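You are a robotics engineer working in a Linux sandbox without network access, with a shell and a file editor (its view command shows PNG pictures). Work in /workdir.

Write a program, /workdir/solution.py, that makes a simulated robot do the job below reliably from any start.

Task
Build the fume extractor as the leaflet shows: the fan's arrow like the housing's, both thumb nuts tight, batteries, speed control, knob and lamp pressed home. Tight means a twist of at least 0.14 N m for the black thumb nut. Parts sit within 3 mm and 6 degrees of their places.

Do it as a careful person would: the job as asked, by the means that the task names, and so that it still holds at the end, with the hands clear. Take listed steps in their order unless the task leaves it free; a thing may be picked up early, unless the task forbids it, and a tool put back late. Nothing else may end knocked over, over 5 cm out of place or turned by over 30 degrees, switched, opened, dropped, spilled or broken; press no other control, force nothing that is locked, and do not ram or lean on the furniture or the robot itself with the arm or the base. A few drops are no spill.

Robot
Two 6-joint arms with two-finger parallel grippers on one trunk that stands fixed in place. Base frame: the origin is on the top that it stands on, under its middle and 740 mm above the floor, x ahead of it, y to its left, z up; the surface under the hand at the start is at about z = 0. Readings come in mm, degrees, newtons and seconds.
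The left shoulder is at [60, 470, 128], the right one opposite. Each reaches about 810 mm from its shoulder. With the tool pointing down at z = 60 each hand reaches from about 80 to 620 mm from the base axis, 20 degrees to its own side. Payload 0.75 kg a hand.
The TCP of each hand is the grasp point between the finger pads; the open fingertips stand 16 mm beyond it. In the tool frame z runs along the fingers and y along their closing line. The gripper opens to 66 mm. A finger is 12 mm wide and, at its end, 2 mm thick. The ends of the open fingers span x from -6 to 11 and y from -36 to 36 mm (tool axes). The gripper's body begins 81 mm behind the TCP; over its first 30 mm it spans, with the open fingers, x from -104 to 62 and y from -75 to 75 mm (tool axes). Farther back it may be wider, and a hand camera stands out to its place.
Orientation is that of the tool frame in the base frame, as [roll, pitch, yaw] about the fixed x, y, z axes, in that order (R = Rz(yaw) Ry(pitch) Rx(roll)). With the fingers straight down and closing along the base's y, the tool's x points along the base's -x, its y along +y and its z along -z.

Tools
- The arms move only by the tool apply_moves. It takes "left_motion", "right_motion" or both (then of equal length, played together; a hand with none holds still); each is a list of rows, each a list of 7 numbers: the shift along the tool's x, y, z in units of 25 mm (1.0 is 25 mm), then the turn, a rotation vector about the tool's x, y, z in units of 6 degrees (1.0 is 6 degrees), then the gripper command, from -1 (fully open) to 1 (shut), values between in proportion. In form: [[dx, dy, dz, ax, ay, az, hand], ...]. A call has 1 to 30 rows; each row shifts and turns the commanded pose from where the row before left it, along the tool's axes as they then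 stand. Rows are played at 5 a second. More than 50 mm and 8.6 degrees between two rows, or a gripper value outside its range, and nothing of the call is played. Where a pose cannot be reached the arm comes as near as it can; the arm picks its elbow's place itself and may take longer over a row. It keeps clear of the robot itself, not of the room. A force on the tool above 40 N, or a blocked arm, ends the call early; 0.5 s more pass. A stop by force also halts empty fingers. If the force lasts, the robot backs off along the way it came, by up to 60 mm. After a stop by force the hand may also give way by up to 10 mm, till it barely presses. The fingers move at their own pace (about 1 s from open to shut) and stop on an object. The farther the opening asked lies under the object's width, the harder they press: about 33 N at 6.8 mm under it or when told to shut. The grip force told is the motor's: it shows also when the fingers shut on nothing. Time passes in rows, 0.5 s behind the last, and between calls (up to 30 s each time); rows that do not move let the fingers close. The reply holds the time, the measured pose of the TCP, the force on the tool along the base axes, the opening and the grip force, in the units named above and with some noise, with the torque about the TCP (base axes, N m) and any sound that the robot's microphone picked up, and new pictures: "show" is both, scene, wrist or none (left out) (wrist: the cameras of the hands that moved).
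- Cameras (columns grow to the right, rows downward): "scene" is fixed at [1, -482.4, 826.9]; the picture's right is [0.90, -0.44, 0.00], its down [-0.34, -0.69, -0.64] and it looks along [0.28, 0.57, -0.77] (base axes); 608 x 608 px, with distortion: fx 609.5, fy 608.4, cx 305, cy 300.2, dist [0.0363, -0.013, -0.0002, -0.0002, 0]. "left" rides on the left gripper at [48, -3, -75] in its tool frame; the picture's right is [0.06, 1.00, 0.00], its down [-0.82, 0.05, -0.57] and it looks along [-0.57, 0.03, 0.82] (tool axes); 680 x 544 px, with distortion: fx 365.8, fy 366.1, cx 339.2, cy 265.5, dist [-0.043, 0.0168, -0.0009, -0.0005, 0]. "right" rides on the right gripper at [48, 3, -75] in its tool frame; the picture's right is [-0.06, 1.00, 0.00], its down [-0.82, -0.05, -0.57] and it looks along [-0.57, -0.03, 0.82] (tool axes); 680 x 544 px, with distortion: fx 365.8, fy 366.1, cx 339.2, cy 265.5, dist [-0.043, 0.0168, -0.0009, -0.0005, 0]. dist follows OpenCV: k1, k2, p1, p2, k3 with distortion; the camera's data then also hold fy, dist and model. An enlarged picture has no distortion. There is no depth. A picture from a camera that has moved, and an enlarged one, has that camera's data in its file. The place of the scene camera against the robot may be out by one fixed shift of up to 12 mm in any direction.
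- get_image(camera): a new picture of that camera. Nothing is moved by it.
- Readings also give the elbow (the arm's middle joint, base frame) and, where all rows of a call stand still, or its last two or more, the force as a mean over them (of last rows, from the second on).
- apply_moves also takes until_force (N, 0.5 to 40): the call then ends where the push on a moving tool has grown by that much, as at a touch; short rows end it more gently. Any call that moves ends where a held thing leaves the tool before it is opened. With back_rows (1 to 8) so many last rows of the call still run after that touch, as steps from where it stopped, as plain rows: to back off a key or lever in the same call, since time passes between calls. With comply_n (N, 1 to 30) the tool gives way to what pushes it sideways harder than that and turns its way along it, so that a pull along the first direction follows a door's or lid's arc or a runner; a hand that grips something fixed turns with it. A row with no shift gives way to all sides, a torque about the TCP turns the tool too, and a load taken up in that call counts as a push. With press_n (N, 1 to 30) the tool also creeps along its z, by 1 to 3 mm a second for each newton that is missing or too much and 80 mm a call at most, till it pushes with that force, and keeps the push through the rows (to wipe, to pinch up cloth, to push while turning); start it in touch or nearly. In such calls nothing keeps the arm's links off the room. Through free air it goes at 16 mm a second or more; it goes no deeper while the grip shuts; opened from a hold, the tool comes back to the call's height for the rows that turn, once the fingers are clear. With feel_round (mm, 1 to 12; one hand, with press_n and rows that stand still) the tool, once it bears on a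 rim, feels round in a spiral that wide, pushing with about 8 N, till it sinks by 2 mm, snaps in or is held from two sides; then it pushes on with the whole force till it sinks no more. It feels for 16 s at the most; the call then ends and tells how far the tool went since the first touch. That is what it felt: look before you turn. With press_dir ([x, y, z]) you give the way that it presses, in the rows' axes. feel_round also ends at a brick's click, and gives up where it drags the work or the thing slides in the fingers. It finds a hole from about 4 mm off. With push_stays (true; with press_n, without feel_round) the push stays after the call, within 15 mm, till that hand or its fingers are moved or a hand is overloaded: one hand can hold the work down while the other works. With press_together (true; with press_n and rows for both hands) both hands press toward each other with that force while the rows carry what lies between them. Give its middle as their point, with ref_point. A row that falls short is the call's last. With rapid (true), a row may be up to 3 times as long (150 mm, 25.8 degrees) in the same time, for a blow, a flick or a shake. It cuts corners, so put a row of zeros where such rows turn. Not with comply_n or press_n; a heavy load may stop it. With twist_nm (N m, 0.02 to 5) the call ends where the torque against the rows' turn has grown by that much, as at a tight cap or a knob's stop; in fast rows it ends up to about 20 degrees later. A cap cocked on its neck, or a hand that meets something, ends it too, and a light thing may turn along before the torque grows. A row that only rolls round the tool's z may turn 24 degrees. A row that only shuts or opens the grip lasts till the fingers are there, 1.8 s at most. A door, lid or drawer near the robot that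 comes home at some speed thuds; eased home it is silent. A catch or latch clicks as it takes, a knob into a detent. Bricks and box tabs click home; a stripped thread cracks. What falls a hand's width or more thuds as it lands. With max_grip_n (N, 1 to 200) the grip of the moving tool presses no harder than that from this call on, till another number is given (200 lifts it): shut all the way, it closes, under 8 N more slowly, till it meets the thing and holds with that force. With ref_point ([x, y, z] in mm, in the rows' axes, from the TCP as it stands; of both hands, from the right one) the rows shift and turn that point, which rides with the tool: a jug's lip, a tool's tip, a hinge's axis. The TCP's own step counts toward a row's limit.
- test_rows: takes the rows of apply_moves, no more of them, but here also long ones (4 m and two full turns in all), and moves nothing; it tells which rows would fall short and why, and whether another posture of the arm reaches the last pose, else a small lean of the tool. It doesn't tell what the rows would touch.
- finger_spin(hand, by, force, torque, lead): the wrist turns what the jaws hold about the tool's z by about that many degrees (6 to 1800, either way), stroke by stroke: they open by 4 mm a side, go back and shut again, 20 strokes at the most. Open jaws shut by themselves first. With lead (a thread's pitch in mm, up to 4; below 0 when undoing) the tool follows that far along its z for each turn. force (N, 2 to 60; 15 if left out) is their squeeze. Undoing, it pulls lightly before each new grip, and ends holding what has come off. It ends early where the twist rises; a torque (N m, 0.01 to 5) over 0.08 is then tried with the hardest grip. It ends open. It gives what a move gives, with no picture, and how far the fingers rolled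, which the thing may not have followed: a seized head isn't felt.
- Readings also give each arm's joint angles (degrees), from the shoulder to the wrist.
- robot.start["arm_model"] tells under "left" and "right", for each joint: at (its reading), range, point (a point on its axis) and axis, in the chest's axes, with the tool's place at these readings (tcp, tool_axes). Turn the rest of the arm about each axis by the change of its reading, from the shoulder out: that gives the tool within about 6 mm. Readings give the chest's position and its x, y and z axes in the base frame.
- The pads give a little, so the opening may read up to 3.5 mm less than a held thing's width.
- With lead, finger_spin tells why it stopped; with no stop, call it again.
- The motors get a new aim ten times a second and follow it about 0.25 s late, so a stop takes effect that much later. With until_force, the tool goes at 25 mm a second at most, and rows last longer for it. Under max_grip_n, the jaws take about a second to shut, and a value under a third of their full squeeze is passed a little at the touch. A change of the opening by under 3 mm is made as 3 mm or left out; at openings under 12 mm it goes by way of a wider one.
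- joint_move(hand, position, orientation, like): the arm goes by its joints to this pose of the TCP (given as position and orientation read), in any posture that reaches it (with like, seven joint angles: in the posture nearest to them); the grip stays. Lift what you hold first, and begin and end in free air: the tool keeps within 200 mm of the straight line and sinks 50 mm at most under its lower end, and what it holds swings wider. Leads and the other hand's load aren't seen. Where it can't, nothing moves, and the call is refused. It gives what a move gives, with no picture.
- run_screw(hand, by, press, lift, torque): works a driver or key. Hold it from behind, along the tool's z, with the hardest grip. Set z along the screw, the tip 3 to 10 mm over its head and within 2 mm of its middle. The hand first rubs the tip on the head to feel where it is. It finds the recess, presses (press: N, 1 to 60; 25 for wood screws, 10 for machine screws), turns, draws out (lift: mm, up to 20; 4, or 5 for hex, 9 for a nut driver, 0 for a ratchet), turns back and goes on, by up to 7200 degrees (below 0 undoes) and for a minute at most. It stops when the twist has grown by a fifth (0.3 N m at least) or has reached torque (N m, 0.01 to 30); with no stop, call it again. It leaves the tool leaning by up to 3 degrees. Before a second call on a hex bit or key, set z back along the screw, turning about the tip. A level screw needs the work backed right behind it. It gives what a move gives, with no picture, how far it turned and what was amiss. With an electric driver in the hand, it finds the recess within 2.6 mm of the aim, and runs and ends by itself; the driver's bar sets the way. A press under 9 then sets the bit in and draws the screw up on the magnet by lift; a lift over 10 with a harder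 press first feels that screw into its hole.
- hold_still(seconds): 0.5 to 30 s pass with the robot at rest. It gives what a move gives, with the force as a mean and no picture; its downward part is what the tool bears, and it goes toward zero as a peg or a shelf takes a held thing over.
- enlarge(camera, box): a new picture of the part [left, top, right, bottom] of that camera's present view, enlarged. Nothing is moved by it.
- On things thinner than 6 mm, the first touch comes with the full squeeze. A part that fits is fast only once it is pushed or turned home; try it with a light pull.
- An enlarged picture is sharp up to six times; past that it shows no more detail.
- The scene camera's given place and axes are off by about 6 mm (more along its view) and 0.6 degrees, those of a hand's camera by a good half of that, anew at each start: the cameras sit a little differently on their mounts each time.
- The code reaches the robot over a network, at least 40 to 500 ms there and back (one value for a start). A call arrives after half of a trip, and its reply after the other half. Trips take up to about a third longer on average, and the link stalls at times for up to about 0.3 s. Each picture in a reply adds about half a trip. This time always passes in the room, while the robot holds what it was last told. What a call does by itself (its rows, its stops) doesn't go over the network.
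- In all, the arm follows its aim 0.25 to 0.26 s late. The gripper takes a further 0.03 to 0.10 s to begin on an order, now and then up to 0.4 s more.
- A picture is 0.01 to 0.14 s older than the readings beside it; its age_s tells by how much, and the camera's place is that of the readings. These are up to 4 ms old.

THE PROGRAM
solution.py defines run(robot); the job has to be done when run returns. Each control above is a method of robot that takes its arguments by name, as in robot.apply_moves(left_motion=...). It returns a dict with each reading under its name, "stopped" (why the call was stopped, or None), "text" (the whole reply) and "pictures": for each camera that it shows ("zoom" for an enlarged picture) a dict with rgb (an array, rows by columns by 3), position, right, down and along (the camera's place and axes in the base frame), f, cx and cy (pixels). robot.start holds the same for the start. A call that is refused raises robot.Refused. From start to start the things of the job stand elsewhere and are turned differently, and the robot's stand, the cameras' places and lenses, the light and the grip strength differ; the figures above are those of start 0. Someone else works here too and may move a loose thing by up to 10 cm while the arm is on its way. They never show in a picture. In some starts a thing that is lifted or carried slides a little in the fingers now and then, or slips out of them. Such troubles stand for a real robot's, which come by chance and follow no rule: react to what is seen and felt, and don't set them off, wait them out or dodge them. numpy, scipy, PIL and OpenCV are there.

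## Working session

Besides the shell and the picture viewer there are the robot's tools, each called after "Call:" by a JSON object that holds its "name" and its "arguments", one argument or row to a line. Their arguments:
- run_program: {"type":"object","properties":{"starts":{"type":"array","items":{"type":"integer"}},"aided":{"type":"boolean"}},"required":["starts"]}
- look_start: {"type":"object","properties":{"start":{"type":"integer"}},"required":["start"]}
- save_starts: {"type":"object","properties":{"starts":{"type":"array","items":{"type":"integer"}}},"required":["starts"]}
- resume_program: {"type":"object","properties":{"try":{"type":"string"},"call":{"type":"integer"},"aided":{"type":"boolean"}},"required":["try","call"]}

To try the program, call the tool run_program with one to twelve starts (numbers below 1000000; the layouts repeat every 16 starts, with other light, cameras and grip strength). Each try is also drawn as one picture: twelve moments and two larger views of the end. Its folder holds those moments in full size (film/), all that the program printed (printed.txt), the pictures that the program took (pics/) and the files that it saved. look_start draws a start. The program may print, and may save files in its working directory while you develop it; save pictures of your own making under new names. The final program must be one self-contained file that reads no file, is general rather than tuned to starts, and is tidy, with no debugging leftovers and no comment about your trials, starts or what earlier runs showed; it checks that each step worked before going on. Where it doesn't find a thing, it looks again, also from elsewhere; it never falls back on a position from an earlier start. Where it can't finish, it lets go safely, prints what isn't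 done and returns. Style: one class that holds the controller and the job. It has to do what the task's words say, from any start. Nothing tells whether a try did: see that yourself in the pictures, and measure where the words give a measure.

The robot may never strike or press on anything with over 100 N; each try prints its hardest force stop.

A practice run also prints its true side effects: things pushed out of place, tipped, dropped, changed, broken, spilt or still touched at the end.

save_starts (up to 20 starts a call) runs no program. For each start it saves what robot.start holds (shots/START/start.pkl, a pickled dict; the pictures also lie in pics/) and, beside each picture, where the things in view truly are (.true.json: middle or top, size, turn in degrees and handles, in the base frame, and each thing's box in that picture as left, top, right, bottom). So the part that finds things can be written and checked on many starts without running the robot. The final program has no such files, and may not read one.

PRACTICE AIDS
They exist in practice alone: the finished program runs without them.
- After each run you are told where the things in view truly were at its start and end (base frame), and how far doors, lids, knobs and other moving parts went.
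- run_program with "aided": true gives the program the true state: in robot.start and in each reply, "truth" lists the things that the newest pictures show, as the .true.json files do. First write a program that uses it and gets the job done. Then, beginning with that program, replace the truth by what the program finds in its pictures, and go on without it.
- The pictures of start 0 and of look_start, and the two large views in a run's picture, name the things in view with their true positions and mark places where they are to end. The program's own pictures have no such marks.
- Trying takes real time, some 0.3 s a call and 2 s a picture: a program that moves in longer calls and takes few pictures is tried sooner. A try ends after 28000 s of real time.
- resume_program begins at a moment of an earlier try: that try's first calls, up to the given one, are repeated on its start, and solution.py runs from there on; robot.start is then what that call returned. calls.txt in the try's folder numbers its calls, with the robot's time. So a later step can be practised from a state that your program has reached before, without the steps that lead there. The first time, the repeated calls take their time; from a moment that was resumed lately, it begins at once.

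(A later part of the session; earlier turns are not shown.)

```bash
cd /workdir && cat src/87_fitting.py src/90_job.py src/99_end.py src/55_room.py
```

```text
    # ------------------------------------------------------------ fitting
    # Seats are given in the housing's frame here, since each look may find the housing shifted.

    def height_over(self, arm, seat):
        return (self.tool(arm) @ arm.held.in_hand)[2, 3] - seat[2, 3]

    def line_up(self, arm, seat, learn=True):
        """Brings the held part to a pose as exactly as the arm can."""
        held = arm.held
        self.glide(arm, self.housing @ seat @ inverse(held.in_hand), 8.0, learn=learn)
        self.sight_load(arm)
        place = nearest_twin(held.part.kind, self.housing @ seat, self.tool(arm) @ held.in_hand)
        self.settle(arm, place @ inverse(held.in_hand), place[:3, 3], within=0.55, tries=6)

    def enter(self, arm, seat, tries=9):
        """Lowers the held part into the guides of its seat; where it meets a rim, it tries again beside."""
        held, kind = arm.held, arm.held.part.kind
        for attempt in range(tries):
            above = shifted(seat, Z * (kind.entry + 3) + spiral(attempt))
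            self.line_up(arm, above, learn=attempt == 0)
            self.push(arm, self.housing @ shifted(above, -10 * Z) @ inverse(held.in_hand), 2.0, rows=1, speed=3.0)
            if kind.round:
                self.sight_load(arm)
            if self.height_over(arm, seat) < kind.entry - (4.5 if kind is NUT else 3):
                return
        raise Trouble(f"the {kind.name} does not go into its seat")

    def lower(self, arm, seat):
        """Lowers the held part along its guides, a little at a time so that a jam builds up no great force."""
        jams = 0
        while jams < 3:
            wanted = max(self.height_over(arm, seat) - 15, -1)
            tool = self.housing @ shifted(seat, Z * wanted) @ inverse(arm.held.in_hand)
            self.push(arm, tool, 4.0, rows=1, speed=10.0)
            if self.height_over(arm, seat) > wanted + 8:
                jams += 1
                self.line_up(arm, shifted(seat, Z * (self.height_over(arm, seat) + 4)), learn=False)
            elif wanted < 0:
                return
        raise Trouble(f"the {arm.held.part.kind.name} jams on the way into its seat")

    def press(self, arm, force, rows=10):
        """Presses straight down with a force."""
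        self.regain_aim(arm)
        down = -self.tool(arm)[2, :3]
        return self.send(arm, np.tile(arm.aim, (rows, 1)), press_n=force, press_dir=down.tolist())

    def insert(self, arm, seat):
        """Puts the held part into its seat and lets go of it."""
        kind = arm.held.part.kind
        seat = inverse(self.housing) @ self.bring(arm, seat, kind.entry + 16)
        self.heard.clear()
        self.enter(arm, seat)
        if kind is not NUT:
            self.lower(arm, seat)
        if kind in PUSH_FITS and not self.snapped():
            self.press(arm, 14.0)
        self.relax(arm)
        self.release(arm)

    def snapped(self):
        return any("snap" in sound for sound in self.heard)

    def gauge(self, part, step, views):
        """Measures from the side how high a part stands over its seat."""
        kind, views = part.kind, list(views)
        for attempt in range(6):
            if attempt or not views:
                views.append(self.look_at(carry(self.seat(step), kind.form.high * Z), views, part,
                                          distance=(150, 230), slant=(22, 48)))
            seat, others = nearest_twin(kind, self.seat(step), part.pose), self.bodies(part)
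            heights = {0, 4, 8, round(np.clip(part.pose[2, 3] - seat[2, 3], 0, None) / 4) * 4}
            results = [judged(views[-3:], kind, shifted(seat, Z * height), others, [0.5, 0.5, 3, 1, 1, 1])
                       for height in heights]
            best = max((result for result in results if result.pose[2, 3] > seat[2, 3] - 2.5),
                       key=lambda result: result.belief, default=Record(belief=0.0))
            if best.belief > (0.33 if kind is FAN else 0.5) and best.information[2, 2] > 22:
                part.pose = best.pose
                return best.pose[2, 3] - seat[2, 3]
            if attempt > 1 and best.belief < 0.3:
                break
        raise Lost(f"the {kind.name} is not in its seat", part)

    def press_down(self, part, force):
        """Presses on top of a part with the fingertips, which straddle the speed control's shaft."""
        top, opening = (26.0, 15.0) if part.kind is CONTROL else (part.kind.form.high[2], 0.0)
        touch = part.pose[:3, 3] + top * Z
        plan = self.easiest(touches(touch)[:, None], opening, self.maps(part))
        if not plan:
            raise Trouble(f"there is no room to press the {part.kind.name}")
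        arm, tool = plan.arm, plan.tools[0]
        arm.opening = opening
        self.approach(arm, tool, 22 * Z)
        self.look(arm)
        self.glide(arm, shifted(tool, 4 * Z), 7.0)
        self.settle(arm, shifted(tool, 4 * Z), touch, within=1.0, tries=3)
        self.push(arm, shifted(tool, -Z), 5.0, rows=2, speed=3.0)
        self.press(arm, force)
        self.lift(arm, 25.0)

    def press_home(self, part, step, height):
        """Presses on a part till it is down in its seat, where a push fit is heard to snap in."""
        snaps = part.kind in PUSH_FITS
        for _ in range(3):
            if height < 2 and (self.snapped() or not snaps):
                return
            self.press_down(part, 30.0 if snaps else 10.0)
            height = self.gauge(part, step, [])
        if height > (2 if self.snapped() or not snaps else 0.8):
            raise Trouble(f"the {part.kind.name} does not go home")

    def stroke(self, arm, axis, end, pace=8.3, **options):
        """Rolls the hand about a nut's axis, which passes between the pads; tells whether it met a twist."""
        start = turn_vector(inverse(axis) @ self.tool(arm))[2]
        angles = np.linspace(start, end, 2 + int(abs(end - start) / pace))[1:]
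        path = self.joints_for(arm, np.array([axis @ turned(Z * angle) @ pose(-NUT_GRIP) for angle in angles]))
        return "torque" in (self.follow(arm, path, learn=False, **options)["stopped"] or "")

    def tighten(self, part, step):
        """Turns a nut down its stud stroke by stroke, till a fresh grip finds it tight from the start."""
        upright = pose((0, 0, 5.0), turn(180 * Y))
        tools = np.array([[self.seat(step) @ upright @ spin @ pose(-NUT_GRIP)] for spin in spins(30)])
        plan = self.easiest(tools, 36.0, self.maps(part))
        if not plan:
            raise Trouble("there is no room to turn the thumb nut")
        arm, grip, stopped, tight = plan.arm, TURNING_GRIP, False, False
        upright = upright @ turned(-Z * self.joints_for(arm, self.seat(step) @ upright @ pose(-NUT_GRIP))[5])
        first = upright @ turned(-STROKE * Z) @ pose(-NUT_GRIP)
        arm.opening = 38.0
        self.approach(arm, self.seat(step) @ first, 24 * Z)
        self.look(arm)
        axis, tool = self.seat(step) @ upright, self.seat(step) @ first
        self.settle(arm, shifted(tool, 18 * Z), within=1.2, tries=3)
        self.glide(arm, tool, 6.0)
        for _ in range(20):
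            if self.settle(arm, tool, axis[:3, 3], within=1.1, tries=4) > 3.5:
                raise Trouble("the fingers do not get to the thumb nut")
            self.set_opening(arm, 0, max_grip_n=grip)
            if abs(arm.width - 20.5) > 2.5:
                raise Lost("the thumb nut is not on its stud", part)
            bearing = np.tile(np.r_[-3 * Z, 0, 0, 0], (30, 1))
            if stopped:
                stopped = tight = self.stroke(arm, axis, 42 - STROKE, 2.0, press=bearing, twist_nm=TWIST + 0.03)
                grip += 4
            else:
                stopped = self.stroke(arm, axis, STROKE, press=bearing, twist_nm=TWIST)
            self.set_opening(arm, 38.0, max_grip_n=200)
            if tight or self.stroke(arm, axis, -STROKE, twist_nm=TWIST):
                break
            arm.aim = None
        self.lift(arm, 30.0)
        if not tight or self.gauge(part, step, []) > 2.4:
            raise Trouble("the thumb nut is not tight")

    # ------------------------------------------------------------ the job

    @staticmethod
    def in_guides(part, seat):
        miss = difference(nearest_twin(part.kind, part.pose, seat), seat)
        return np.linalg.norm(miss[:2]) < 4 and -4 < miss[2] < part.kind.entry - 2 and np.linalg.norm(miss[3:]) < 10

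    def carry_out(self, move):
        """Picks a part up and seats it or sets it down; returns a view of the result."""
        self.pick(move)
        (self.insert if move.seating else self.put_down)(move.arm, move.goal)
        return self.look(move.arm)

    def next_move(self, parts, step, aside=False):
        """The easiest move for one of some parts; None if a part has been slid to a better place instead."""
        moves = [move for move in (self.plan(part, step, aside) for part in parts) if move]
        move = min(moves, key=lambda move: move.cost, default=None)
        part = move.part if move else parts[0]
        if (move is None or move.doubtful) and self.shove(part, STEPS[:step] if aside else ()):
            return None
        if move is None:
            raise Lost(f"the {part.kind.name} lies where it can't be grasped", part)
        return move

    def advance(self, step):
        """Does the next thing that a step of the leaflet needs; tells whether the step is done."""
        kind, seat = STEPS[step][0], self.seat(step)
        parts = [part for part in self.parts if part.kind is kind and not part.fitted]
        if all(part.pose is None for part in parts):
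            self.recover(parts[0], seat)
        parts, views = [part for part in parts if part.pose is not None], []
        if kind is FAN and abs(parts[0].pose[2, 1]) > 0.8:
            self.stand_up(parts[0])
            return False
        if kind is FAN:
            self.read_arrow(parts[0])
        part = next((part for part in parts if self.in_guides(part, seat)), None)
        if part is None:
            move = self.next_move(parts, step)
            if move is None:
                return False
            part, views = move.part, [self.carry_out(move)]
            if not move.seating:
                self.confirm(part, views)
                return False
        height = self.gauge(part, step, views)
        if kind is FAN:
            self.read_arrow(part, views)
            if not self.in_guides(part, seat):
                raise Trouble("the fan's arrow points the wrong way")
        if kind is NUT:
            self.tighten(part, step)
        else:
            self.press_home(part, step, height)
        part.fitted = True
        return True

    def confirm(self, part, views):
        """Measures where a part has come to rest that was set down."""
        result = locate(views, part.kind, levelled(part.kind, part.pose), self.bodies(part), (10, 6, 3))
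        if result.belief > 0.55:
            part.pose = nearest_twin(part.kind, result.pose, part.pose, part.kind.lookalikes)
        elif not self.examine(part):
            raise Lost(f"the {part.kind.name} did not stay where it was put", part)

    def make_way(self, step):
        """Moves a part aside that the parts fitted before it would put out of reach."""
        part = self.parts[step]
        if part.pose is None or self.within_grasp(part.kind, part.pose, self.maps(part, STEPS[:step])):
            return True
        move = self.next_move([part], step, aside=True)
        if move:
            self.confirm(part, [self.carry_out(move)])
        return move is not None

    def back_off(self):
        """Puts back what is held, and opens and lifts a hand that is down among the things."""
        for arm in self.arms:
            if arm.held:
                self.relax(arm)
                self.lift(arm, 25.0)
                self.put_down(arm, arm.held.part.origin)
            elif self.headroom(arm, self.joints(arm)[None])[0] < 25:
                arm.opening = min(arm.opening, arm.width)
                self.relax(arm)
                self.set_opening(arm, arm.width + 8, max_grip_n=200)
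                self.lift(arm, 40.0)

    def persist(self, action, step, failures=8):
        """Repeats an action till it reports success. After a failure it notes the setback, backs off and finds
        what was lost."""
        lost = trouble = None
        for _ in range(30):
            try:
                if trouble:
                    self.back_off()
                if lost:
                    self.recover(lost, self.seat(step))
                lost = trouble = self.attempt = None
                if action(step):
                    return
            except self.faults as error:
                failures, trouble, lost = failures - 1, error, getattr(error, "part", lost)
                print(f"{STEPS[step][0].name}: {error}")
                if self.attempt:
                    self.attempt[0].setbacks.append(self.attempt[1])
                if not failures:
                    break
        raise Trouble(f"the {STEPS[step][0].name} could not be fitted")

    def withdraw(self):
        """Lets go and takes both hands well clear."""
        self.back_off()
        for arm in self.arms:
            arm.opening = OPEN
            self.travel(arm, PARK)

    def build(self):
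        done = 0
        try:
            self.inventory(self.survey())
            for step in range(len(STEPS)):
                if STEPS[step][0] in (NUT, *PUSH_FITS):
                    with contextlib.suppress(Trouble):
                        self.persist(self.make_way, step, 3)
            for step in range(len(STEPS)):
                self.persist(self.advance, step)
                done += 1
            print("The fume extractor is built.")
        except self.faults as error:
            print(f"Stopped: {error}. Not done:", ", ".join(kind.name for kind, _ in STEPS[done:]))
        for _ in range(3):
            with contextlib.suppress(*self.faults):
                return self.withdraw()


def run(robot):
    Builder(robot).build()
# ---------------------------------------------------------------- room to move

MAP_ORIGIN, MAP_SIZE = np.array([-560.0, -720.0]), np.array([960, 1440])
MARGINS, HEADROOM = (1, 2, 6, 12), np.array([0.5, 2.0, 4.0, 10.0])


def height_maps(pieces):
    """The heights of the pieces on a grid of 1 mm, widened by each of the margins. Walls are kept farther off
    at work than on the way, so that there is always a way out."""
    heights = np.zeros(MAP_SIZE[::-1], np.float32)
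    for piece in sorted(pieces, key=lambda p: p.corners[:, 2].max()):
        outline = np.round(hull(piece.corners[:, :2] - MAP_ORIGIN) * 16).astype(np.int32)
        cv2.fillConvexPoly(heights, outline, float(piece.corners[:, 2].max()), shift=4)
    walls = heights * (heights > 400)

    def widened(layer, by):
        return cv2.dilate(layer, cv2.getStructuringElement(cv2.MORPH_ELLIPSE, (2 * by + 1,) * 2))
    return np.stack([np.maximum(widened(heights - walls, m), widened(walls, 10 * (m < 12))) for m in MARGINS])


def heights_at(maps, classes, points):
    cells = np.clip(np.round(points[..., :2] - MAP_ORIGIN), 0, MAP_SIZE - 1).astype(np.int32)
    return maps[classes, cells[..., 1], cells[..., 0]]


def clearance(maps, tools, points, classes):
    """For each tool pose, how far the lowest of the points that ride with it stays above its margin."""
    result = np.zeros(len(tools))
    for start in range(0, len(tools), 2000):
        some = tools[start:start + 2000].astype(np.float32)
        placed = np.swapaxes(some[:, :3, :3] @ points.T.astype(np.float32) + some[:, :3, 3:], 1, 2)
        result[start:start + 2000] = (placed[..., 2] - heights_at(maps, classes, placed) - HEADROOM[classes]).min(1)
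    return result


def raised(q, by, count=8):
    """A path that lifts the tool: straight up where the arm reaches, else from the shoulder and as far as it may."""
    path = backward(np.array([shifted(forward(q), Z * height) for height in np.linspace(0, by, count)]))
    if leeway(path).min() >= min(0, leeway(q) - 1e-6):
        return path
    path = np.linspace(q, q - np.eye(6)[1] * by / np.linalg.norm(forward(q)[:2, 3]) / RAD, count)
    return path[leeway(path) > min(-4, leeway(q) - 1)]


def spiral(attempt):
    """The small sideways offset for an attempt at a seat; the first two have none."""
    return turn(Z * 137.5 * attempt) @ X * 0.5 * np.sqrt(max(attempt - 1, 0))
```

```bash
cd /workdir && cat src/30_models.py
```

```text
# ---------------------------------------------------------------- the things of the job
# The site frame has its origin on the table under the middle of the duct, and its y along the duct.
# A part's frame has its origin in the middle of its foot, and the site's axes once the part is fitted.

BOARD = Record(x0=-135.0, x1=144.0, y0=-380.0, y1=400.0, top=8.0)
FLOOR, WALL_TOP, LID_TOP, SHELF_TOP, STUD_TOP, STUD_X, SHELF_X = 14.0, 94.0, 114.0, 18.0, 126.0, 44.5, -78.0
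SLOTS = [(55, 4), (38, 8), (19, 16), (-1, 12), (-28, 25), (-55, 4)]
HOLDERS = [(-55, 152, 25), (-55, 210, 12), (-55, 262, 16), (-55, 310, 8), (-55, 355, 4), (60, 355, 4)]
HOLDER_FLOOR, LEAFLET_X = 12.0, 205.0
PAD, TIP = np.array([4.0, 0.0, 11.0]), np.array([4.5, 0.0, 15.5])


def arrow(length, where):
    """A yellow arrow that points along -y, printed on the xy plane of the given pose."""
    shaft = rectangle(-0.113, 0.113, -0.077, 0.5, 0)
    head = np.array([[-0.305, -0.077, 0], [0.305, -0.077, 0], [0, -0.5, 0]])
    return [mark(carry(where, outline * length), where[:3, 2], "yellow") for outline in (shaft, head)]


def pocket(y, half_x, half_y, top):
    walls = []
    for side, (near, half) in enumerate([(half_x, half_y), (half_y, half_x)] * 2):
        rings = [rectangle(near + lead, near + 3.3, -half - 3.3, half + 3.3, z)
                 for lead, z in ((0, SHELF_TOP), (0, top - 1.5), (3, top))]
        walls.append(moved(loft(rings, "housing"), pose((SHELF_X, y, 0), turn(Z * 90 * side))))
    return walls


def bench_pieces():
    """The work board with its holders and with the stops that the housing sits between."""
    top = BOARD.top
    return [box(BOARD.x0, BOARD.x1, BOARD.y0, BOARD.y1, 0, top, "board"),
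            mark(rectangle(-128.6, -115.5, -348.7, -276.3, top), Z, "yellow"),
            box(-114, -105.3, -35, 35, top, 15, "black"), box(51.5, 60.1, -35, 35, top, 15, "black"),
            lathe([(9, top), (9, 20)], "black", -23, -280),
            *[box(-10, 40, side * 62.1, side * 71, top, 15, "black") for side in (-1, 1)],
            *[box(x - 44.4, x + 44.4, y - t / 2 - 4.3, y + t / 2 + 4.3, top, 25.4, "black") for x, y, t in HOLDERS],
            *[box(25.5, 74.5, y - 15.5, y + 15.5, top, 19.4, "black") for y in (-155, -220)]]


def housing_pieces():
    pieces = [box(-40.6, 40.6, -62, 62, BOARD.top, FLOOR, "housing"),
              box(-105, -51, -88, 88, BOARD.top, SHELF_TOP, "housing"),
              lathe([(8, SHELF_TOP), (8, 30)], "steel", SHELF_X, -70), mark(circle(2.9, 30, SHELF_X, -70), Z, "black"),
              *pocket(72, 19.3, 10.3, 39.7), *pocket(30, 19.3, 10.3, 39.7), *pocket(-22, 13.3, 15.3, 27.7),
              *arrow(47.5, pose((-51, -0.5, 69.5), turn(-90 * Y)))]
    ends = [62] + [y + side * (t / 2 + 0.3) for y, t in SLOTS for side in (1, -1)] + [-62]
    for side in (-1, 1):
        pieces += [box(side * 40.6, side * 51, -62, 62, BOARD.top, WALL_TOP, "housing"),
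                   lathe([(2.5, WALL_TOP), (2.5, STUD_TOP - 1), (1.5, STUD_TOP)], "steel", side * STUD_X)]
        pieces += [loft([rectangle(side * 35.5, side * 40.6, low + lead, high - lead, z)
                         for lead, z in ((0, FLOOR), (0, WALL_TOP - 2), (1.5, WALL_TOP))], "housing")
                   for high, low in zip(ends[::2], ends[1::2])]
        x = SHELF_X + 8 * side
        pieces += [mark(rectangle(x - 2.1, x + 2.1, y - 3.2, y + 3.2, SHELF_TOP), Z, "yellow") for y in (72, 30)]
    return pieces


def site_shape(housing):
    return shape(BENCH.pieces + [moved(piece, housing) for piece in HOUSING.pieces])


BENCH, HOUSING = shape(bench_pieces()), shape(housing_pieces())
TABLE = shape([box(-900, 900, -900, 900, -20, 0, "table", False)])


def finger_section(z, opening):
    """A finger's extent along the tool's x and y at a height z of the tool frame."""
    levels = [-60, -50, -36, 15.5]
    return (np.interp(z, levels, [-29, -29, -22, -1]), np.interp(z, levels, [29, 29, 19, 10]),
            opening / 2 + np.interp(z, [-60, 15.5], [6, -0.5]), opening / 2 + np.interp(z, levels, [28, 26, 23, 1.5]))


def finger_shape(opening):
    """What the fingers hide from the hand's camera."""
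    def ring(z, side):
        x0, x1, y0, y1 = finger_section(z, opening)
        return rectangle(x0 - 1, x1 + 1, side * (y0 - 1.2), side * (y1 + 1), z + 0.7)
    return shape([loft([ring(a, side), ring(b, side)], "black", False)
                  for side in (-1, 1) for a, b in ((-75, -50), (-50, -36), (-36, 15.5))])


@functools.lru_cache(64)
def gripper_points(opening):
    """Points on the gripper in the tool frame, each with the class of the margin that it needs."""
    def grid(x0, x1, y0, y1, z, spacing):
        xs, ys = (np.linspace(a, b, 2 + int(abs(b - a) / spacing)) for a, b in ((x0, x1), (y0, y1)))
        return [(x, y, z) for x in xs for y in ys if x in (x0, x1) or y in (y0, y1) or spacing > 10]
    tips, fingers, body = [], [], []
    for group, heights, spacing in ((tips, (15.5, 11, 6, 0), 4), (fingers, (-8, -16, -25, -36, -48, -60), 9)):
        for z, side in itertools.product(heights, (-1, 1)):
            x0, x1, y0, y1 = finger_section(z, opening)
            group += grid(x0, x1, side * y0, side * y1, z, spacing)
    for x0, x1, half, heights, spacing in (
            (-21, 21, 77, (-75,), 11), (-21, 21, 77, (-89, -103), 22), (-20, 20, 30, (-60,), 22),
            (30, 62, 10, (-72, -95), 11), (-107, -30, 23, (-92, -135), 22),
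            (-37, 25, 37, (-135, -170, -205, -235), 22)):
        for z in heights:
            body += grid(x0, x1, -half, half, z, spacing)
    return np.array(tips + fingers + body), np.repeat([0, 1, 2], [len(tips), len(fingers), len(body)])


def spins(step, axis=Z):
    return [turned(axis * angle) for angle in range(0, 360, step)]


def pinch(point, axis, width, cost=0.0, pad=PAD):
    """All grasps of a part's point with the fingers closing along an axis: the tool's pose, width and cost."""
    tools = [pose(point, swing(Y, side * axis) @ turn(Y * angle)) @ pose(-pad)
             for side in (1, -1) for angle in np.arange(0, 360, 7.5)]
    return [(tool, width, cost) for tool in tools]


def touches(point):
    """Poses of the tool with the fingertips down on a point, upright or leaning."""
    return np.array([pose(point) @ spin @ turned((180 + lean) * Y) @ pose(-TIP)
                     for spin in spins(15) for lean in (0, 9, -9, 18, -18, 27, -27)])


def make_kind(name, pieces, tone, grasps, twins, entry, stands, lies=(), leans=(), lookalikes=None, detail=None):
    """A sort of part. Twins are turns that leave it as it was, and lookalikes those that do so but for its
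    marks. It may be set down as in stands, and be found so or as in lies and leans. Entry is the height over
    its seat at which it first meets its guides. Detail is a finer shape to check its pose with."""
    form = shape(pieces, 1.5)
    middle = (form.low + form.high) / 2
    tools, widths, costs = (np.array(column) for column in zip(*grasps))
    free = np.zeros(len(tools), bool)
    for width in set(widths):
        points = np.einsum("gij,pj->gpi", tools[widths == width, :3, :3], gripper_points(width + 2)[0])
        points = (points + tools[widths == width, None, :3, 3]).astype(np.float32)
        free[widths == width] = np.all([((points @ p.planes[:, :3].T - p.planes[:, 3]).max(-1) > 0).all(-1)
                                        for p in pieces if not p.mark], 0)
    free &= np.einsum("gci,gi->gc", form.corners - tools[:, None, :3, 3], tools[:, :3, 2]).min(1) > -28
    rests, lookalikes = [turned(rest) for rest in (*stands, *lies, *leans)], np.array(lookalikes or twins)
    layouts = np.array([spin @ rest for rest in rests for spin in spins(15)])
    likeness = np.einsum("aij,tjk,bik->abt", layouts[:, :3, :3], lookalikes[:, :3, :3], layouts[:, :3, :3]).max(-1)
    return Record(name=name, form=form, detail=detail and shape(detail, 1.5), middle=middle, tone=tone,
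                  tools=tools[free], widths=widths[free], costs=costs[free],
                  twins=np.array(twins), lookalikes=lookalikes, round=len(twins) > 4, entry=entry,
                  rests=rests, stands=len(stands), flat_rests=len(stands) + len(lies),
                  lies=layouts[~np.tril(likeness > 2.99, -1).any(1)], radius=np.linalg.norm(form.high - middle),
                  size=np.clip(np.median(form.high - form.low), 18, 50))


def plate(name, thickness, tone, medium=None, bars=None):
    half, tab = thickness / 2, min(thickness, 8)
    pieces = [box(-40, 40, -half, half, 0, 80, tone), box(-11, 11, -tab / 2, tab / 2, 80, 94, tone)]
    if medium:
        face = rectangle(-34, 34, 6, 74, 0)[:, [0, 2, 1]]
        pieces += [mark(face + side * half * Y, side * Y, medium) for side in (-1, 1)]
    grasps = pinch((0, 0, 87.5), Y, tab, 15) + pinch((0, 0, 87), X, 22) + [
        grasp for side in (-1, 1) for corner in (1.0, 8.0)
        for grasp in pinch((0, side * (tab / 2 - 0.8), 86), X, 22, 25 - thickness, np.array([corner, 0, 14]))]
    return make_kind(name, pieces, tone, grasps, spins(180), WALL_TOP - FLOOR, stands=[90 * X], lies=[0 * X, 90 * Y],
                     detail=bars and bars + pieces[1:])


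def grille_bars():
    return [*[box(side * 34, side * 40, -2, 2, 0, 80, "steel") for side in (-1, 1)],
            *[box(-34, 34, -2, 2, z, z + 6, "steel") for z in (0, 74)],
            *[box(x - 1, x + 1, -1.4, 1.4, 6, 74, "steel") for x in (-12, 12)],
            *[box(-34, 34, -1.05, 1.05, z - 1.15, z + 1.15, "steel") for z in range(13, 68, 9)]]


def fan_kind():
    rim = np.roll([turn(Y * corner) @ (38 * (X + Z) + 2 * turn(Y * angle) @ Z) + 40 * Z
                   for corner in range(0, 360, 90) for angle in range(0, 91, 18)], 1, axis=0)
    pieces = [loft([rim - 12.5 * Y, rim + 12.5 * Y], "black"), *arrow(21.9, pose((0, 0, 80.2)))]
    for side, radius, tone in ((1, 37.3, "black"), (-1, 37.3, "black"), (1, 15, "black"), (-1, 12, "yellow")):
        centre = [0, side * (12.5 + 0.05 * (radius < 20)), 40]
        pieces.append(mark(circle(radius, 0)[:, [0, 2, 1]] + centre, side * Y, tone))
    quarters = [pose(40 * Z) @ spin @ pose(-40 * Z) for spin in spins(90, Y)]
    grasps = [grasp for quarter in quarters for place in ((0, 0, 70), (25, 0, 65))
              for grasp in pinch(carry(quarter, place), Y, 25, place[0] / 3)]
    return make_kind("fan", pieces, "black", grasps, spins(360), WALL_TOP - FLOOR,
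                     stands=[0 * Y, 90 * Y, -90 * Y], lies=[180 * Y, 90 * X, -90 * X],
                     lookalikes=[quarter @ flip for quarter in quarters for flip in spins(180)])


FAN = fan_kind()
FLEECE = plate("fleece filter", 8, "white")
PLEATED = plate("pleated filter", 16, "blue", "black")
CARBON = plate("carbon filter", 12, "red", "black")
GRILLE = plate("grille", 4, "steel", bars=grille_bars())
LID = make_kind(
    "lid", [box(-51, 51, -62, 62, 0, 20, "orange"), block([(6.8, 38.8, 34), (6.8, 38.8, 42), (5, 37, 44)], "black"),
            *[box(-6.6, 6.6, side * 27.6, side * 36.5, 20, 34, "black") for side in (-1, 1)],
            *[mark(circle(2.9, 20, side * STUD_X), Z, "black") for side in (-1, 1)]],
    "orange", pinch((0, 0, 38.5), X, 14), spins(180), STUD_TOP - WALL_TOP, stands=[0 * X])
NUT = make_kind(
    "thumb nut", [lathe([(6, 0), (6, 3.2)], "black"), lathe([(10.7, 3.2), (10.7, 12)], "black"),
                  mark(circle(2.8, 12), Z, "black"), mark(circle(2.8, 0), -Z, "black")],
    "black", pinch((0, 0, 7.6), Y, 21.4, pad=np.array([4.0, 0, 12.5])) + pinch((0, 0, 6), Z, 12, 5),
    spins(15), STUD_TOP - LID_TOP, stands=[0 * X, 90 * Y], lies=[180 * Y], leans=[22 * Y, 45 * Y, 150 * Y])
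BATTERY = make_kind(
    "battery", [block([(18, 9, 0), (19, 10, 1), (19, 10, 62.3)], "yellow"), box(-19, 19, -10, 10, 62.3, 70, "black")],
    "yellow", pinch((0, 0, 59), Y, 20) + [
        grasp for z, cost in ((48, 0), (22, 0), (35, 3), (61, 5), (9, 5)) for y in (0, 7, -7)
        for grasp in pinch((0, y, z), X, 38, cost + abs(y))],
    spins(180), 39.7 - SHELF_TOP, stands=[0 * X, 90 * X], lies=[90 * Y, 180 * X])
CONTROL = make_kind(
    "speed control", [block([(12, 14, 0), (13, 15, 1), (13, 15, 26)], "white"),
                      lathe([(4.8, 26), (4.8, 29.7)], "steel"), lathe([(3, 29.7), (3, 40.3), (2.3, 41)], "steel")],
    "white", [grasp for axis, across, width in ((Y, X, 30), (X, Y, 26)) for aside in (0, 7, -7)
              for grasp in pinch(19 * Z + aside * across, axis, width, abs(aside))] + [
        grasp for angle in (0, 45, 90, 135) for grasp in pinch(37.8 * Z, turn(angle * Z) @ X, 6, 4)
        if grasp[0][2, 2] < -0.92],
    spins(180), 27.7 - SHELF_TOP, stands=[0 * X, 90 * Y, 90 * X])
LAMP = make_kind(
    "lamp", [lathe([(1.9, 0), (2.5, 0.6), (2.5, 12)], "steel"), lathe([(6.2, 12), (7.1, 13), (7.1, 38)], "black"),
             lathe([(8.3, 38), (9, 38.7), (9, 51.5), (6.4, 54)], "green")],
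    "green", pinch((0, 0, 27), Y, 14.2) + pinch((0, 0, 45), Y, 18), spins(15), 30 - SHELF_TOP,
    stands=[86 * Y], lies=[180 * Y])
KNOB = make_kind(
    "knob", [lathe([(9.7, 0), (9.7, 15), (9, 16)], "red"), mark(circle(8.9, 16), Z, "white")],
    "red", pinch((0, 0, 9), Y, 19.5), spins(15), 11.0, stands=[0 * X, 90 * Y], lies=[180 * Y])

PUSH_FITS = [BATTERY, CONTROL, LAMP, KNOB]
STEPS = [(FAN, (0, -28, FLOOR)), (FLEECE, (0, 38, FLOOR)), (PLEATED, (0, 19, FLOOR)), (CARBON, (0, -1, FLOOR)),
         (GRILLE, (0, 55, FLOOR)), (GRILLE, (0, -55, FLOOR)), (LID, (0, 0, WALL_TOP)),
         (NUT, (STUD_X, 0, LID_TOP)), (NUT, (-STUD_X, 0, LID_TOP)),
         (BATTERY, (SHELF_X, 30, SHELF_TOP)), (BATTERY, (SHELF_X, 72, SHELF_TOP)),
         (CONTROL, (SHELF_X, -22, SHELF_TOP)), (LAMP, (SHELF_X, -70, SHELF_TOP)), (KNOB, (SHELF_X, -22, 48))]
```

```bash
cd /workdir && cat src/80_planning.py src/86_sliding.py; cat tools/off.py; cat dev/full.py dev/common.py
```

```text
    # ------------------------------------------------------------ planning

    def seat(self, step):
        return self.housing @ pose(STEPS[step][1])

    def awkwardness(self, arm, tools, openings, maps, rise=30.0):
        """A cost for each tool pose: infinite if the arm can't get there or the gripper has no room, and higher
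        near poses at which something went wrong."""
        low, high = self.joints_for(arm, tools), self.joints_for(arm, shifted(tools, Z * rise))
        spare = np.where(np.abs(high - low).max(1) < 70, np.minimum(leeway(low), leeway(high)), -1)
        room = np.full(len(tools), -1.0)
        for opening in set(openings):
            some = (openings == opening) & (spare > 1)
            room[some] = sum(share * clearance(maps, tools[some], *gripper_points(opening + more)).clip(-99, 6)
                             for more, share in ((0, 0.75), (9, 0.02)))
        lean = np.arccos(-tools[:, 2, 2].clip(-1, 1)) / RAD
        cost = (3 * (lean / 30) ** 2 + 6 * np.maximum(lean - 53, 0) + 40 / np.maximum(spare, 1)
                + 12 / (1 + np.maximum(room, 0)) + (low[:, 3] / 45) ** 2 + (low[:, 5] / 110) ** 2)
        setbacks = sum(np.linalg.norm((tools - setback) * [1, 1, 1, 0.02], axis=(1, 2)) < 0.65
                       for setback in arm.setbacks)
        return np.where(room > 0, cost + SETBACK_COST * setbacks ** 2, np.inf)

    def easiest(self, paths, opening, maps):
        """Of some paths of the tool, the easiest one with the arm for it; None if there is none."""
        tools = paths.reshape(-1, 4, 4)
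        costs = np.array([
            self.awkwardness(arm, tools, np.full(len(tools), opening), maps).reshape(paths.shape[:2]).max(1)
            + np.where(np.ptp(self.joints_for(arm, paths)[..., 5], axis=1) < 180, 0, np.inf) for arm in self.arms])
        side, path = np.unravel_index(costs.argmin(), costs.shape)
        return Record(arm=self.arms[side], tools=paths[path], cost=costs.min()) if np.isfinite(costs.min()) else None

    def grasps_at(self, arm, kind, where, maps, seating=False, wanted=True):
        """For each grasp of a part at a pose: its cost (infinite if it can't be done) and the tool's pose."""
        costs, best = np.full(len(kind.tools), np.inf), np.zeros((len(kind.tools), 4, 4))
        lies = where @ kind.twins
        up = np.einsum("tj,gjk->tgk", lies[:, 2, :3], kind.tools[:, :3, :3])
        twin, grasp = np.nonzero((np.abs(up[..., 1]) < 0.42) & (up[..., 2] < -np.cos(66 * RAD)) & wanted)
        tools = lies[twin] @ kind.tools[grasp]
        cost = kind.costs[grasp] + 60 * np.abs(tools[:, 2, 1]) + self.awkwardness(
            arm, tools, kind.widths[grasp] + (4 if seating else 7), maps, kind.entry + 3 if seating else 30)
        for i in np.argsort(-cost):
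            costs[grasp[i]], best[grasp[i]] = cost[i], tools[i]
        return costs, best

    @staticmethod
    def free_spots(kind, maps, count=14):
        """Places on flat ground with room for a part, spread over the work area."""
        grid = np.stack(np.meshgrid(np.arange(-300.0, 150, 5), np.arange(-400.0, 400, 5)), -1)
        flat = (np.abs(heights_at(maps, 1, grid) - ground_level(grid)) < 1) & (
            np.abs(inside_board(grid[..., 0], grid[..., 1])) > 5)
        room = ndimage.distance_transform_edt(flat) * 5 - kind.radius
        worth = np.where(room > 4, np.minimum(room, 35) - np.abs(grid[..., 1]) / 20, -np.inf)
        spots = []
        while len(spots) < count and worth.max() > -np.inf:
            spots.append(grid.reshape(-1, 2)[worth.argmax()])
            worth[np.linalg.norm(grid - spots[-1], axis=-1) < 70] = -np.inf
        return spots

    def plan(self, part, step, aside=False):
        """The first move of the easiest way to get a part to the seat of a step, directly or by setting it down
        between; None if there is no way. A move aside always sets it down."""
        kind, seat = part.kind, self.seat(step)
        now, later = self.maps(part), self.maps(part, STEPS[:step] if aside else ())
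        tables = [[self.grasps_at(arm, kind, part.pose, now) for arm in self.arms],
                  [self.grasps_at(arm, kind, seat, later, True) for arm in self.arms]]
        costs = np.array([[cost for cost, _ in row] for row in tables])
        move = None if aside else self.first_move(part, tables, False)
        if np.isfinite(costs[0].min()) and (move is None or move.cost > MOVE_COST + 25):
            rests = [spin @ rest for rest in kind.rests[:kind.stands]
                     for spin in spins(360 if kind.round and abs(rest[2, 2]) > 0.99 else 30)]
            wanted = (kind.costs == 0) | (costs[0].min(0) < costs[0].min() + 6) | np.isfinite(costs[1]).any(0)
            tables += [[self.grasps_at(arm, kind, set_down(kind, rest, spot), later, wanted=wanted)
                        for arm in self.arms] for spot in self.free_spots(kind, later) for rest in rests]
            move = self.first_move(part, tables, aside)
        return move

    def first_move(self, part, tables, aside):
        """The tables hold the grasps of each arm where a part is, in its seat and where it may be set down.
        A grasp that the arm can't come down to is struck out when it would be chosen."""
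        costs = np.array([[cost for cost, _ in row] for row in tables])
        costs[0] += 3 * MOVE_COST * (costs[0] > DOUBTFUL)
        while True:
            rest_of_way = np.where(np.arange(len(tables)) == 1, 0, np.inf)
            for _ in range(4):
                onward = (costs + rest_of_way[:, None, None])[1:]
                rest_of_way[2:] = (costs + onward.min(0) + MOVE_COST)[2:].min((1, 2))
            onward[0] += np.inf if aside else 0
            totals = costs[0] + onward.min(0)
            if not np.isfinite(totals.min()):
                return None
            side, grasp = np.unravel_index(totals.argmin(), totals.shape)
            arm, target = self.arms[side], 1 + onward[:, side, grasp].argmin()
            pick, place = (tables[i][side][1][grasp] for i in (0, target))
            barred = [i for i, tool in ((0, pick), (target, place)) for height in (30, 55)
                      if len(self.ways_up(arm, self.within_reach(arm, shifted(tool, height * Z)))) < 2]
            if not barred:
                return Record(cost=totals.min(), arm=arm, part=part, width=part.kind.widths[grasp], pick=pick,
                              doubtful=costs[0, side, grasp] > DOUBTFUL, seating=target == 1,
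                              goal=place @ inverse(pick) @ part.pose)
            costs[barred, side, grasp] = np.inf

    def within_grasp(self, kind, where, maps):
        return min(self.grasps_at(arm, kind, where, maps)[0].min() for arm in self.arms) < EASY
    # ------------------------------------------------------------ moving things that can't be grasped

    def slide_plan(self, part, goal, maps, from_behind=False):
        """How the fingertips can slide a part to a pose, if nothing is in its way: pressing on its top, or pushing
        it from behind."""
        middle, outline = carry(part.pose, part.kind.middle), carry(part.pose, part.kind.form.points)
        step, bottom = difference(goal, part.pose, middle), outline[:, 2].min()
        stages = np.array([nudged(np.eye(4), step * share, middle) for share in np.linspace(0, 1, 16)])
        swept = np.array([carry(stage, outline) for stage in stages[2:]])
        if heights_at(maps, 0, swept).max() > max(bottom, BOARD.top) + 2:
            return None
        if from_behind:
            back, opening = -unit(step[:3]), 0.0
            tools = touches(np.r_[middle[:2], bottom + 5] + back * (((outline - middle) @ back).max() + 12))
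            tools = tools[clearance(self.maps(), tools, *gripper_points(opening)) > 0]
        else:
            opening = np.clip(min(np.ptp(outline @ spin[:3, 0]) for spin in spins(15)) - 16, 0, 50)
            tools = touches((*middle[:2], outline[:, 2].max()))
        plan = len(tools) and self.easiest(stages[None, ::3] @ tools[:, None], opening, maps)
        return plan and Record(**vars(plan), opening=opening, goal=goal, from_behind=from_behind)

    def slide(self, part, plan):
        arm, first = plan.arm, plan.tools[0]
        path = paced(self.joints_for(arm, plan.tools), 7.0, 3.0)
        arm.opening = plan.opening
        self.approach(arm, first, Z * (18 + plan.from_behind * part.kind.size))
        self.look(arm)
        if plan.from_behind:
            self.settle(arm, shifted(first, Z * part.kind.size), within=1.2, tries=3)
            self.glide(arm, first, 6.0)
            self.follow(arm, path, still=2, learn=False)
            self.glide(arm, shifted(self.tool(arm), 4 * unit(first[:3, 3] - plan.tools[-1][:3, 3])), learn=False)
        else:
            self.glide(arm, shifted(first, 4 * Z), 6.0)
            self.push(arm, first, 3.0, rows=1, speed=3.0)
            self.follow(arm, path, still=2, learn=False, press_n=5.0, press_dir=(-first[2, :3]).tolist())
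        part.pose = plan.goal
        self.lift(arm, 25.0 + plan.from_behind * part.kind.size)
        if not self.examine(part):
            raise Lost(f"the {part.kind.name} did not slide as meant", part)

    def tip_plan(self, y, maps):
        """How the fingertips can tip a flat fan up over the board's near edge, at some place along it."""
        edge, touch = np.array([BOARD.x0, y, BOARD.top]), np.array([-80.0, 0, 16.5 - BOARD.top])
        if heights_at(maps, 2, edge + np.array([(x, v, 0) for x in range(-80, 30, 5) for v in range(-40, 41, 5)])
                      ).max() > BOARD.top:
            return None
        angles = np.linspace(0, 95, 20)
        tips = edge + np.array([turn(Y * angle) @ touch for angle in angles])
        paths = [[pose(tip, turn(Y * (angle / 4 - 18)) @ turn(180 * X)) @ pose(-TIP - 5.5 * X)
                  for tip, angle in zip(tips, angles)]]
        plan = self.easiest(np.array(paths), 40.0, maps)
        return plan and Record(**vars(plan), edge=edge, pushes=unit(edge - tips))

    def tip_up(self, part, plan):
        arm = plan.arm
        arm.opening = 40.0
        behind = carry(part.pose, part.kind.form.corners)[:, 0].min() - (BOARD.x0 - 80) - 7
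        start = shifted(plan.tools[0], X * behind)
        self.approach(arm, start, 25 * Z)
        self.look(arm)
        self.glide(arm, start, 7.0)
        self.settle(arm, start, within=1.2, tries=3)
        self.glide(arm, plan.tools[0], 4.0, learn=False)
        rows = np.r_[0, 0, 0, np.arange(len(plan.tools))]
        forces = plan.pushes[rows] * np.minimum(4 + 3 * np.arange(len(rows)), 13)[:, None]
        self.follow(arm, self.joints_for(arm, plan.tools[rows]), still=2, press=np.c_[forces, 0 * forces])
        self.relax(arm)
        part.pose = nudged(shifted(part.pose, -X * (behind + 7)), np.r_[0, 0, 0, 90 * Y], plan.edge)
        self.lift(arm, 25.0)
        if not self.examine(part):
            raise Lost("the fan did not stand up", part)

    def stand_up(self, part):
        """A fan that lies flat is too wide for the fingers: it is slid to the board's edge and tipped up over it."""
        maps, middle = self.maps(part), carry(part.pose, part.kind.middle)
        askew = (np.arctan2(part.pose[1, 0], part.pose[0, 0]) / RAD + 45) % 90 - 45
        plan = self.tip_plan(middle[1], maps)
        if plan and abs(askew) < 17 and -62 < middle[0] - BOARD.x0 < -36:
            return self.tip_up(part, plan)
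        for y in sorted(np.arange(-330.0, 331, 10), key=lambda y: abs(y - middle[1])):
            goal = set_down(part.kind, turned(-askew * Z) @ part.pose, np.array([BOARD.x0 - 49, y]))
            plan = all(self.tip_plan(y + off, maps) for off in (-12, 12)) and self.slide_plan(part, goal, maps)
            if plan:
                return self.slide(part, plan)
        raise Trouble("the fan lies flat where it can't be stood up")

    def shove(self, part, seats=()):
        """Slides a part to a place nearby where it is easily grasped, even with some seats filled; tells whether
        there was a way to. It is pushed squarely from behind if it can be."""
        kind, middle, lie = part.kind, carry(part.pose, part.kind.middle), levelled(part.kind, part.pose)
        now, later = self.maps(part), self.maps(part, seats)
        square = unit(lie[:3, np.abs(lie[2, :3]).argmin()] * [1, 1, 0])
        for from_behind, turns in ((True, spins(90)), (True, spins(30)), (False, spins(20))):
            for distance, spin in itertools.product((35, 55, 80, 110, 145), self.random.permutation(turns)):
                goal = set_down(kind, lie, middle + distance * spin[:3, :3] @ square)
                outline = carry(goal, kind.form.points)
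                if (heights_at(later, 2, outline).max() < outline[:, 2].min() + 1 and goal[2, 3] < lie[2, 3] + 1
                        and np.ptp(ground_level(outline)) == 0 and self.within_grasp(kind, goal, later)):
                    plan = self.slide_plan(part, goal, now, from_behind)
                    if plan:
                        self.slide(part, plan)
                        return True
        return False
# exec: offline views of a run without notes. pic(run, n) -> view with camera pose found from the site
exec(open('/workdir/tools/lib.py').read())
from PIL import Image
def pic(run,n,others=(),off=(333,22,0),opening=66,held=None):
    f=glob.glob(f'/workdir/runs/{run}/pics/{n:03d}_[lr]*.png')[0]
    d=json.load(open(f[:-3]+'json'));d['rgb']=np.array(Image.open(f).convert('RGB'))
    v=make_view(d);side=f.split('_')[-1][:-4];v.side=side
    s=pickle.load(open('/workdir/shots/0/start.pkl','rb'))
    v.mount=inverse(Builder.measured(side,s))@make_view(s['pictures'][side]).at
    v.at=pose(-np.array(off,float))@v.at;v.raw=v.at
    tool=v.at@inverse(v.mount);v.blockers=[(finger_shape(opening),tool)]
    r=seek_site(v,SITE,[(TABLE,np.eye(4)),*others],tool[:3,3])
    v.score=r.score;v.count=r.count;v.at=inverse(r.pose)@v.at;v.tool=v.at@inverse(v.mount);v.blockers=[(finger_shape(opening),v.tool)]
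    return v
def overlay(v,bodies,crop=None,scale=1):
    im=v.rgb.copy()
    if scale!=1: im=cv2.resize(im,None,fx=scale,fy=scale,interpolation=cv2.INTER_CUBIC)
    for i,(form,where) in enumerate(bodies):
        if form is TABLE: continue
        for u,w in ((trace(v,form,where,[b for j,b in enumerate(bodies) if j!=i],2500).pixels+.5)*scale-.5).round().astype(int): im[w,u]=(255,0,255) if i==0 else (0,255,255)
    if crop is not None:
        c=(project(v,crop[0])*scale).astype(int);h=crop[1]*scale
        im=np.pad(im,((h,h),(h,h),(0,0)))[max(c[1],0):max(c[1],0)+2*h,max(c[0],0):max(c[0],0)+2*h]
    return im[...,::-1]
def seated(n): return [(k.form,pose(p)) for k,p in STEPS[:n]]

def run(robot):
    b = begin(robot); note('start', os.getcwd())
    try: b.build()
    except SystemExit: note('FAILED time'); print('FAILED time')
    except Exception: note('CRASH', traceback.format_exc()); raise
    finally: note('END'); end()


import pickle, time, io, os, sys, traceback
np.set_printoptions(precision=2, suppress=True, linewidth=200)
KINDS = {k.name: k for k, _ in STEPS}
NOTES = None; LIMIT = 3200
def note(*a):
    print(f'[{ROBOT.n} {ROBOT.clock:.0f}s]', *a, file=NOTES, flush=True)
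class Logged:
    def __init__(s, robot): s.r = robot; s.start = robot.start; s.Refused = robot.Refused; s.log = []; s.n = 0; s.clock = robot.start.get('clock', 0)
    def __getattr__(s, name):
        def call(**k):
            r = getattr(s.r, name)(**k); s.n += 1; s.clock = r.get('clock', s.clock); s.last = r
            s.log.append((name, k, {a: b for a, b in r.items() if a != 'pictures'}))
            if r.get('stopped'): note('   STOP', name, r['stopped'])
            extra = [l for l in r.get('text', '').split('\n') if not l.startswith(('clock', 'left_', 'right_', 'chest', 'left joints', 'right joints', 'stops so far'))]
            if any(extra): note('   TEXT', ' / '.join(extra)[:400])
            if s.clock > LIMIT: raise SystemExit
            return r
        return call
def slim(v): return Record(**{**vars(v), 'smooth': None, 'slopes': None, 'masks': None, 'ground': None, 'novel': None})
class P(pickle.Pickler):
    def persistent_id(s, o):
        if isinstance(o, Record):
            for n, k in KINDS.items():
                if o is k: return ('k', n)
                if o is k.form: return ('f', n)
        if isinstance(o, np.ndarray) and o.ndim == 3 and o.size > 500000:
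            return ('i', cv2.imencode('.png', o)[1].tobytes()) if o.dtype == np.uint8 else ('n', 0)
        if isinstance(o, np.ndarray) and o.ndim == 2 and o.size > 200000: return ('n', 0)
class U(pickle.Unpickler):
    def persistent_load(s, p):
        return None if p[0] == 'n' else cv2.imdecode(np.frombuffer(p[1], np.uint8), 1) if p[0] == 'i' else KINDS[p[1]] if p[0] == 'k' else KINDS[p[1]].form
    def find_class(s, m, n): return globals()[n] if 'run_path' in m else super().find_class(m, n)
def thaw(path):
    n, state = U(open(path, 'rb')).load()
    for v in state.get('recent', []): v.smooth = cv2.GaussianBlur(v.rgb.astype(np.float32), (0, 0), .7)
    return n, state
def checkpoint(b, tag='', full=False):
    state = {k: v for k, v in vars(b).items() if k not in ('robot', 'faults') and not callable(v)}
    state['cached_maps'] = (None, None)
    state.pop('last_view', 0)
    P(open(f'ck{ROBOT.n}.pkl', 'wb')).dump((ROBOT.n, state)); note('CHECKPOINT', tag)
def begin(robot, resume=None):
    global ROBOT, NOTES
    ROBOT = Logged(robot); NOTES = open('notes.txt', 'w')
    if resume:
        b = Builder.__new__(Builder); ROBOT.n, state = thaw(resume); vars(b).update(state); b.robot = ROBOT; b.faults = (Trouble, robot.Refused, ValueError)
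    else: b = Builder(ROBOT)
    os.makedirs('looks', exist_ok=True)
    def wrap(name, after):
        f = getattr(b, name)
        def g(*a, **k):
            before = {arm.side: (b.tool(arm), arm.held and arm.held.in_hand) for arm in b.arms}
            r = f(*a, **k); after(before, r, *a[:after.__code__.co_argcount - 2]); return r
        setattr(b, name, g)
    def keep(view, bodies):
        im = view.rgb.copy()
        for form, where, c in bodies:
            for u, v in trace(view, form, where, [(f, w) for f, w, _ in bodies if f is not form], 2500).pixels.round().astype(int): im[v, u] = c
        cv2.imwrite(f'looks/{ROBOT.n}.jpg', im[..., ::-1], [1, 92])
    def everything(): return [(f, w, (255, 0, 255) if f is b.site else (0, 255, 255)) for f, w in b.bodies() if f is not TABLE]
    def looked(before, view, arm):
        b.last_view = view; note('look', arm.side[0], view.sighted, difference(view.tool, before[arm.side][0]), 'H', difference(b.housing, np.eye(4))[[0, 1, 5]]); record_look(b, arm, view, ROBOT.n)
    def loaded(before, r, arm):
        h = arm.held; note('  load', 'change', difference(h.in_hand, before[arm.side][1], PAD), 'total', difference(h.in_hand, vars(h).setdefault('first', before[arm.side][1]), PAD), 'w', arm.width)
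        keep(b.last_view, everything() + [(h.part.kind.form, b.last_view.tool @ h.in_hand, (0, 255, 0))])
    def sighted(before, r, arm, part, *a):
        note('  part', part.kind.name, carry(part.pose, part.kind.middle), 'axis', part.pose[:3, 2]); keep(b.last_view, everything())
    wrap('look', looked); wrap('sight_load', loaded); wrap('sight_part', sighted)
    wrap('settle', lambda before, r, arm, goal, point=None: note('  settle from', difference(before[arm.side][0], goal, point), 'to', difference(b.tool(arm), goal, point)))
    wrap('push', lambda before, r, arm, goal, force, *a: note('  push', force, 'miss', difference(b.tool(arm), goal, carry(goal, arm.held.in_hand[:3, 3] if arm.held else PAD)), 'F', ROBOT.last[arm.side + '_force']))
    wrap('follow', lambda before, r, arm, path, **k: note('  followed', len(path), difference(b.tool(arm), arm.shoulder @ forward(path[-1])), ROBOT.last[arm.side + '_force']) if sys._getframe(2).f_code.co_name in ('slide', 'tip_up') else 0)
    wrap('set_opening', lambda before, r, arm, o, *a: note('  opening', round(o, 1), arm.width, 'moved', difference(b.tool(arm), before[arm.side][0])))
    def spy(name, before=None, after=None):
        f = getattr(b, name)
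        def g(*a, **k):
            if before: before(*a)
            try: r = f(*a, **k)
            except Exception as e:
                if not getattr(e, 'told', 0): note('TROUBLE in', name, repr(e), [s.name for s in traceback.extract_tb(e.__traceback__) if s.name != 'g'][-4:]); e.told = 1
                raise
            if after: after(r, *a)
            return r
        setattr(b, name, g)
    def where(p): return None if p.pose is None else (carry(p.pose, p.kind.middle).round(1), p.pose[:3, 2])
    def inventoried(r, views):
        for p in b.parts: note('  have', p.kind.name, where(p))
        b.recent = views; checkpoint(b, 'inventory'); b.recent = []
    def gauged(r, part, step, views):
        v = b.last_view; seat = b.seat(step); q = judged([v], part.kind, part.pose, b.bodies(part), [.1] * 6, (3,))
        note('GAUGE', part.kind.name, f'{r:.1f} q{q.belief:.2f}', difference(nearest_twin(part.kind, part.pose, seat), seat)); b.keep(v)
    def found(r, part, *a):
        note('FOUND', part.kind.name, where(part))
        b.keep(b.last_view)
        checkpoint(b, 'found')
    def searched(r, views, part, *a):
        if getattr(b, 'searching', 0): b.recent = views; checkpoint(b, f'search {part.kind.name} {r}'); b.recent = []
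    spy('inventory', after=inventoried); spy('pick', tell); spy('gauge', after=gauged); spy('back_off', lambda: note('BACK OFF'))
    spy('advance', after=lambda r, step: checkpoint(b, f'DONE {step} {STEPS[step][0].name}' if r else f'in {step}')); spy('make_way'); spy('withdraw')
    spy('recover', lambda p, s: (note('RECOVER', p.kind.name, where(p)), setattr(b, 'searching', 1)), found); spy('find_in', after=searched)
    spy('find_at', after=lambda r, views, part, w: r and note('  at hint', part.kind.name))
    spy('confirm', after=lambda r, p, v: (note('  lies', where(p)), b.keep(v[0]))); spy('examine', after=lambda r, p, *a: (note('EXAMINE', p.kind.name, r, where(p)), b.keep(b.last_view)))
    spy('press_down', lambda p, f: note('PRESS DOWN', p.kind.name, f)); spy('stand_up', lambda p: note('STAND UP', where(p))); spy('shove', lambda p, *a: note('SHOVE', p.kind.name, where(p)), lambda r, *a: note('SHOVED', r)); spy('slide', lambda p, plan: note('SLIDE', plan.from_behind, plan.arm.side, plan.opening, 'tilt', round(angle_between(plan.tools[0][:3, 2], -Z)), 'to', carry(plan.goal, p.kind.middle)))
    spy('stroke', after=lambda r, arm, axis, end, *a: note('  stroke to', end, r, 'got', arm.read[5].round(1), 'off', carry(b.tool(arm), NUT_GRIP) - axis[:3, 3], 'T', ROBOT.last[arm.side + '_torque'], 'F', ROBOT.last[arm.side + '_force'], 'w', arm.width, ROBOT.last[arm.side + '_gripper_force']))
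    b.keep = lambda v: keep(v, everything())
    return b
def end(): pickle.dump(ROBOT.log, open('log.pkl', 'wb')); pickle.dump(LOOKS, open('looks.pkl', 'wb')); note('cpu', round(time.process_time()), 'MB', __import__('resource').getrusage(0).ru_maxrss // 1024)
def tell(m): note('PLAN', m.part.kind.name, m.arm.side, 'w', m.width, 'tilt', round(angle_between(m.pick[:3, 2], -Z)), '->', round(angle_between((m.goal @ inverse(m.part.pose) @ m.pick)[:3, 2], -Z)), 'seat' if m.seating else m.goal[:3, 3], 'cost', round(m.cost))
def which_start(robot):
    def key(s): return np.r_[s['left_position'], s['right_position'], s['pictures']['scene']['position']]
    return int(np.argmin([np.abs(key(pickle.load(open(f'/workdir/shots/{i}/start.pkl', 'rb'))) - key(robot.start)).sum() for i in range(16)]))
LOOKS = []
def record_look(b, arm, view, n):
    f, stack, names = sys._getframe(1), [], None
    while f:
        if f.f_code.co_name not in ('g', 'looked', 'look', '<lambda>', 'go_on', 'persist', 'build', 'run', '<module>'):
            stack.append(f.f_code.co_name)
            if names is None and 'part' in f.f_locals and f.f_locals['part'] is not None: names = [i for i, p in enumerate(b.parts) if p is f.f_locals['part']]
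        f = f.f_back
    LOOKS.append(dict(n=n, side=arm.side, at=view.at, tool=view.tool, opening=arm.held.width if arm.held else arm.width, stack=stack, part=names and names[0], score=view.sighted,
                      held=arm.held and ([p is arm.held.part for p in b.parts].index(True), arm.held.in_hand), poses=[p.pose for p in b.parts], fitted=[p.fitted for p in b.parts], housing=b.housing))
```

Call:
{"name": "save_starts", "arguments": {
  "starts": [0]
}}

```text
shots/0: start.pkl, pics/000_scene.true.json, pics/000_right.true.json, pics/000_left.true.json
```

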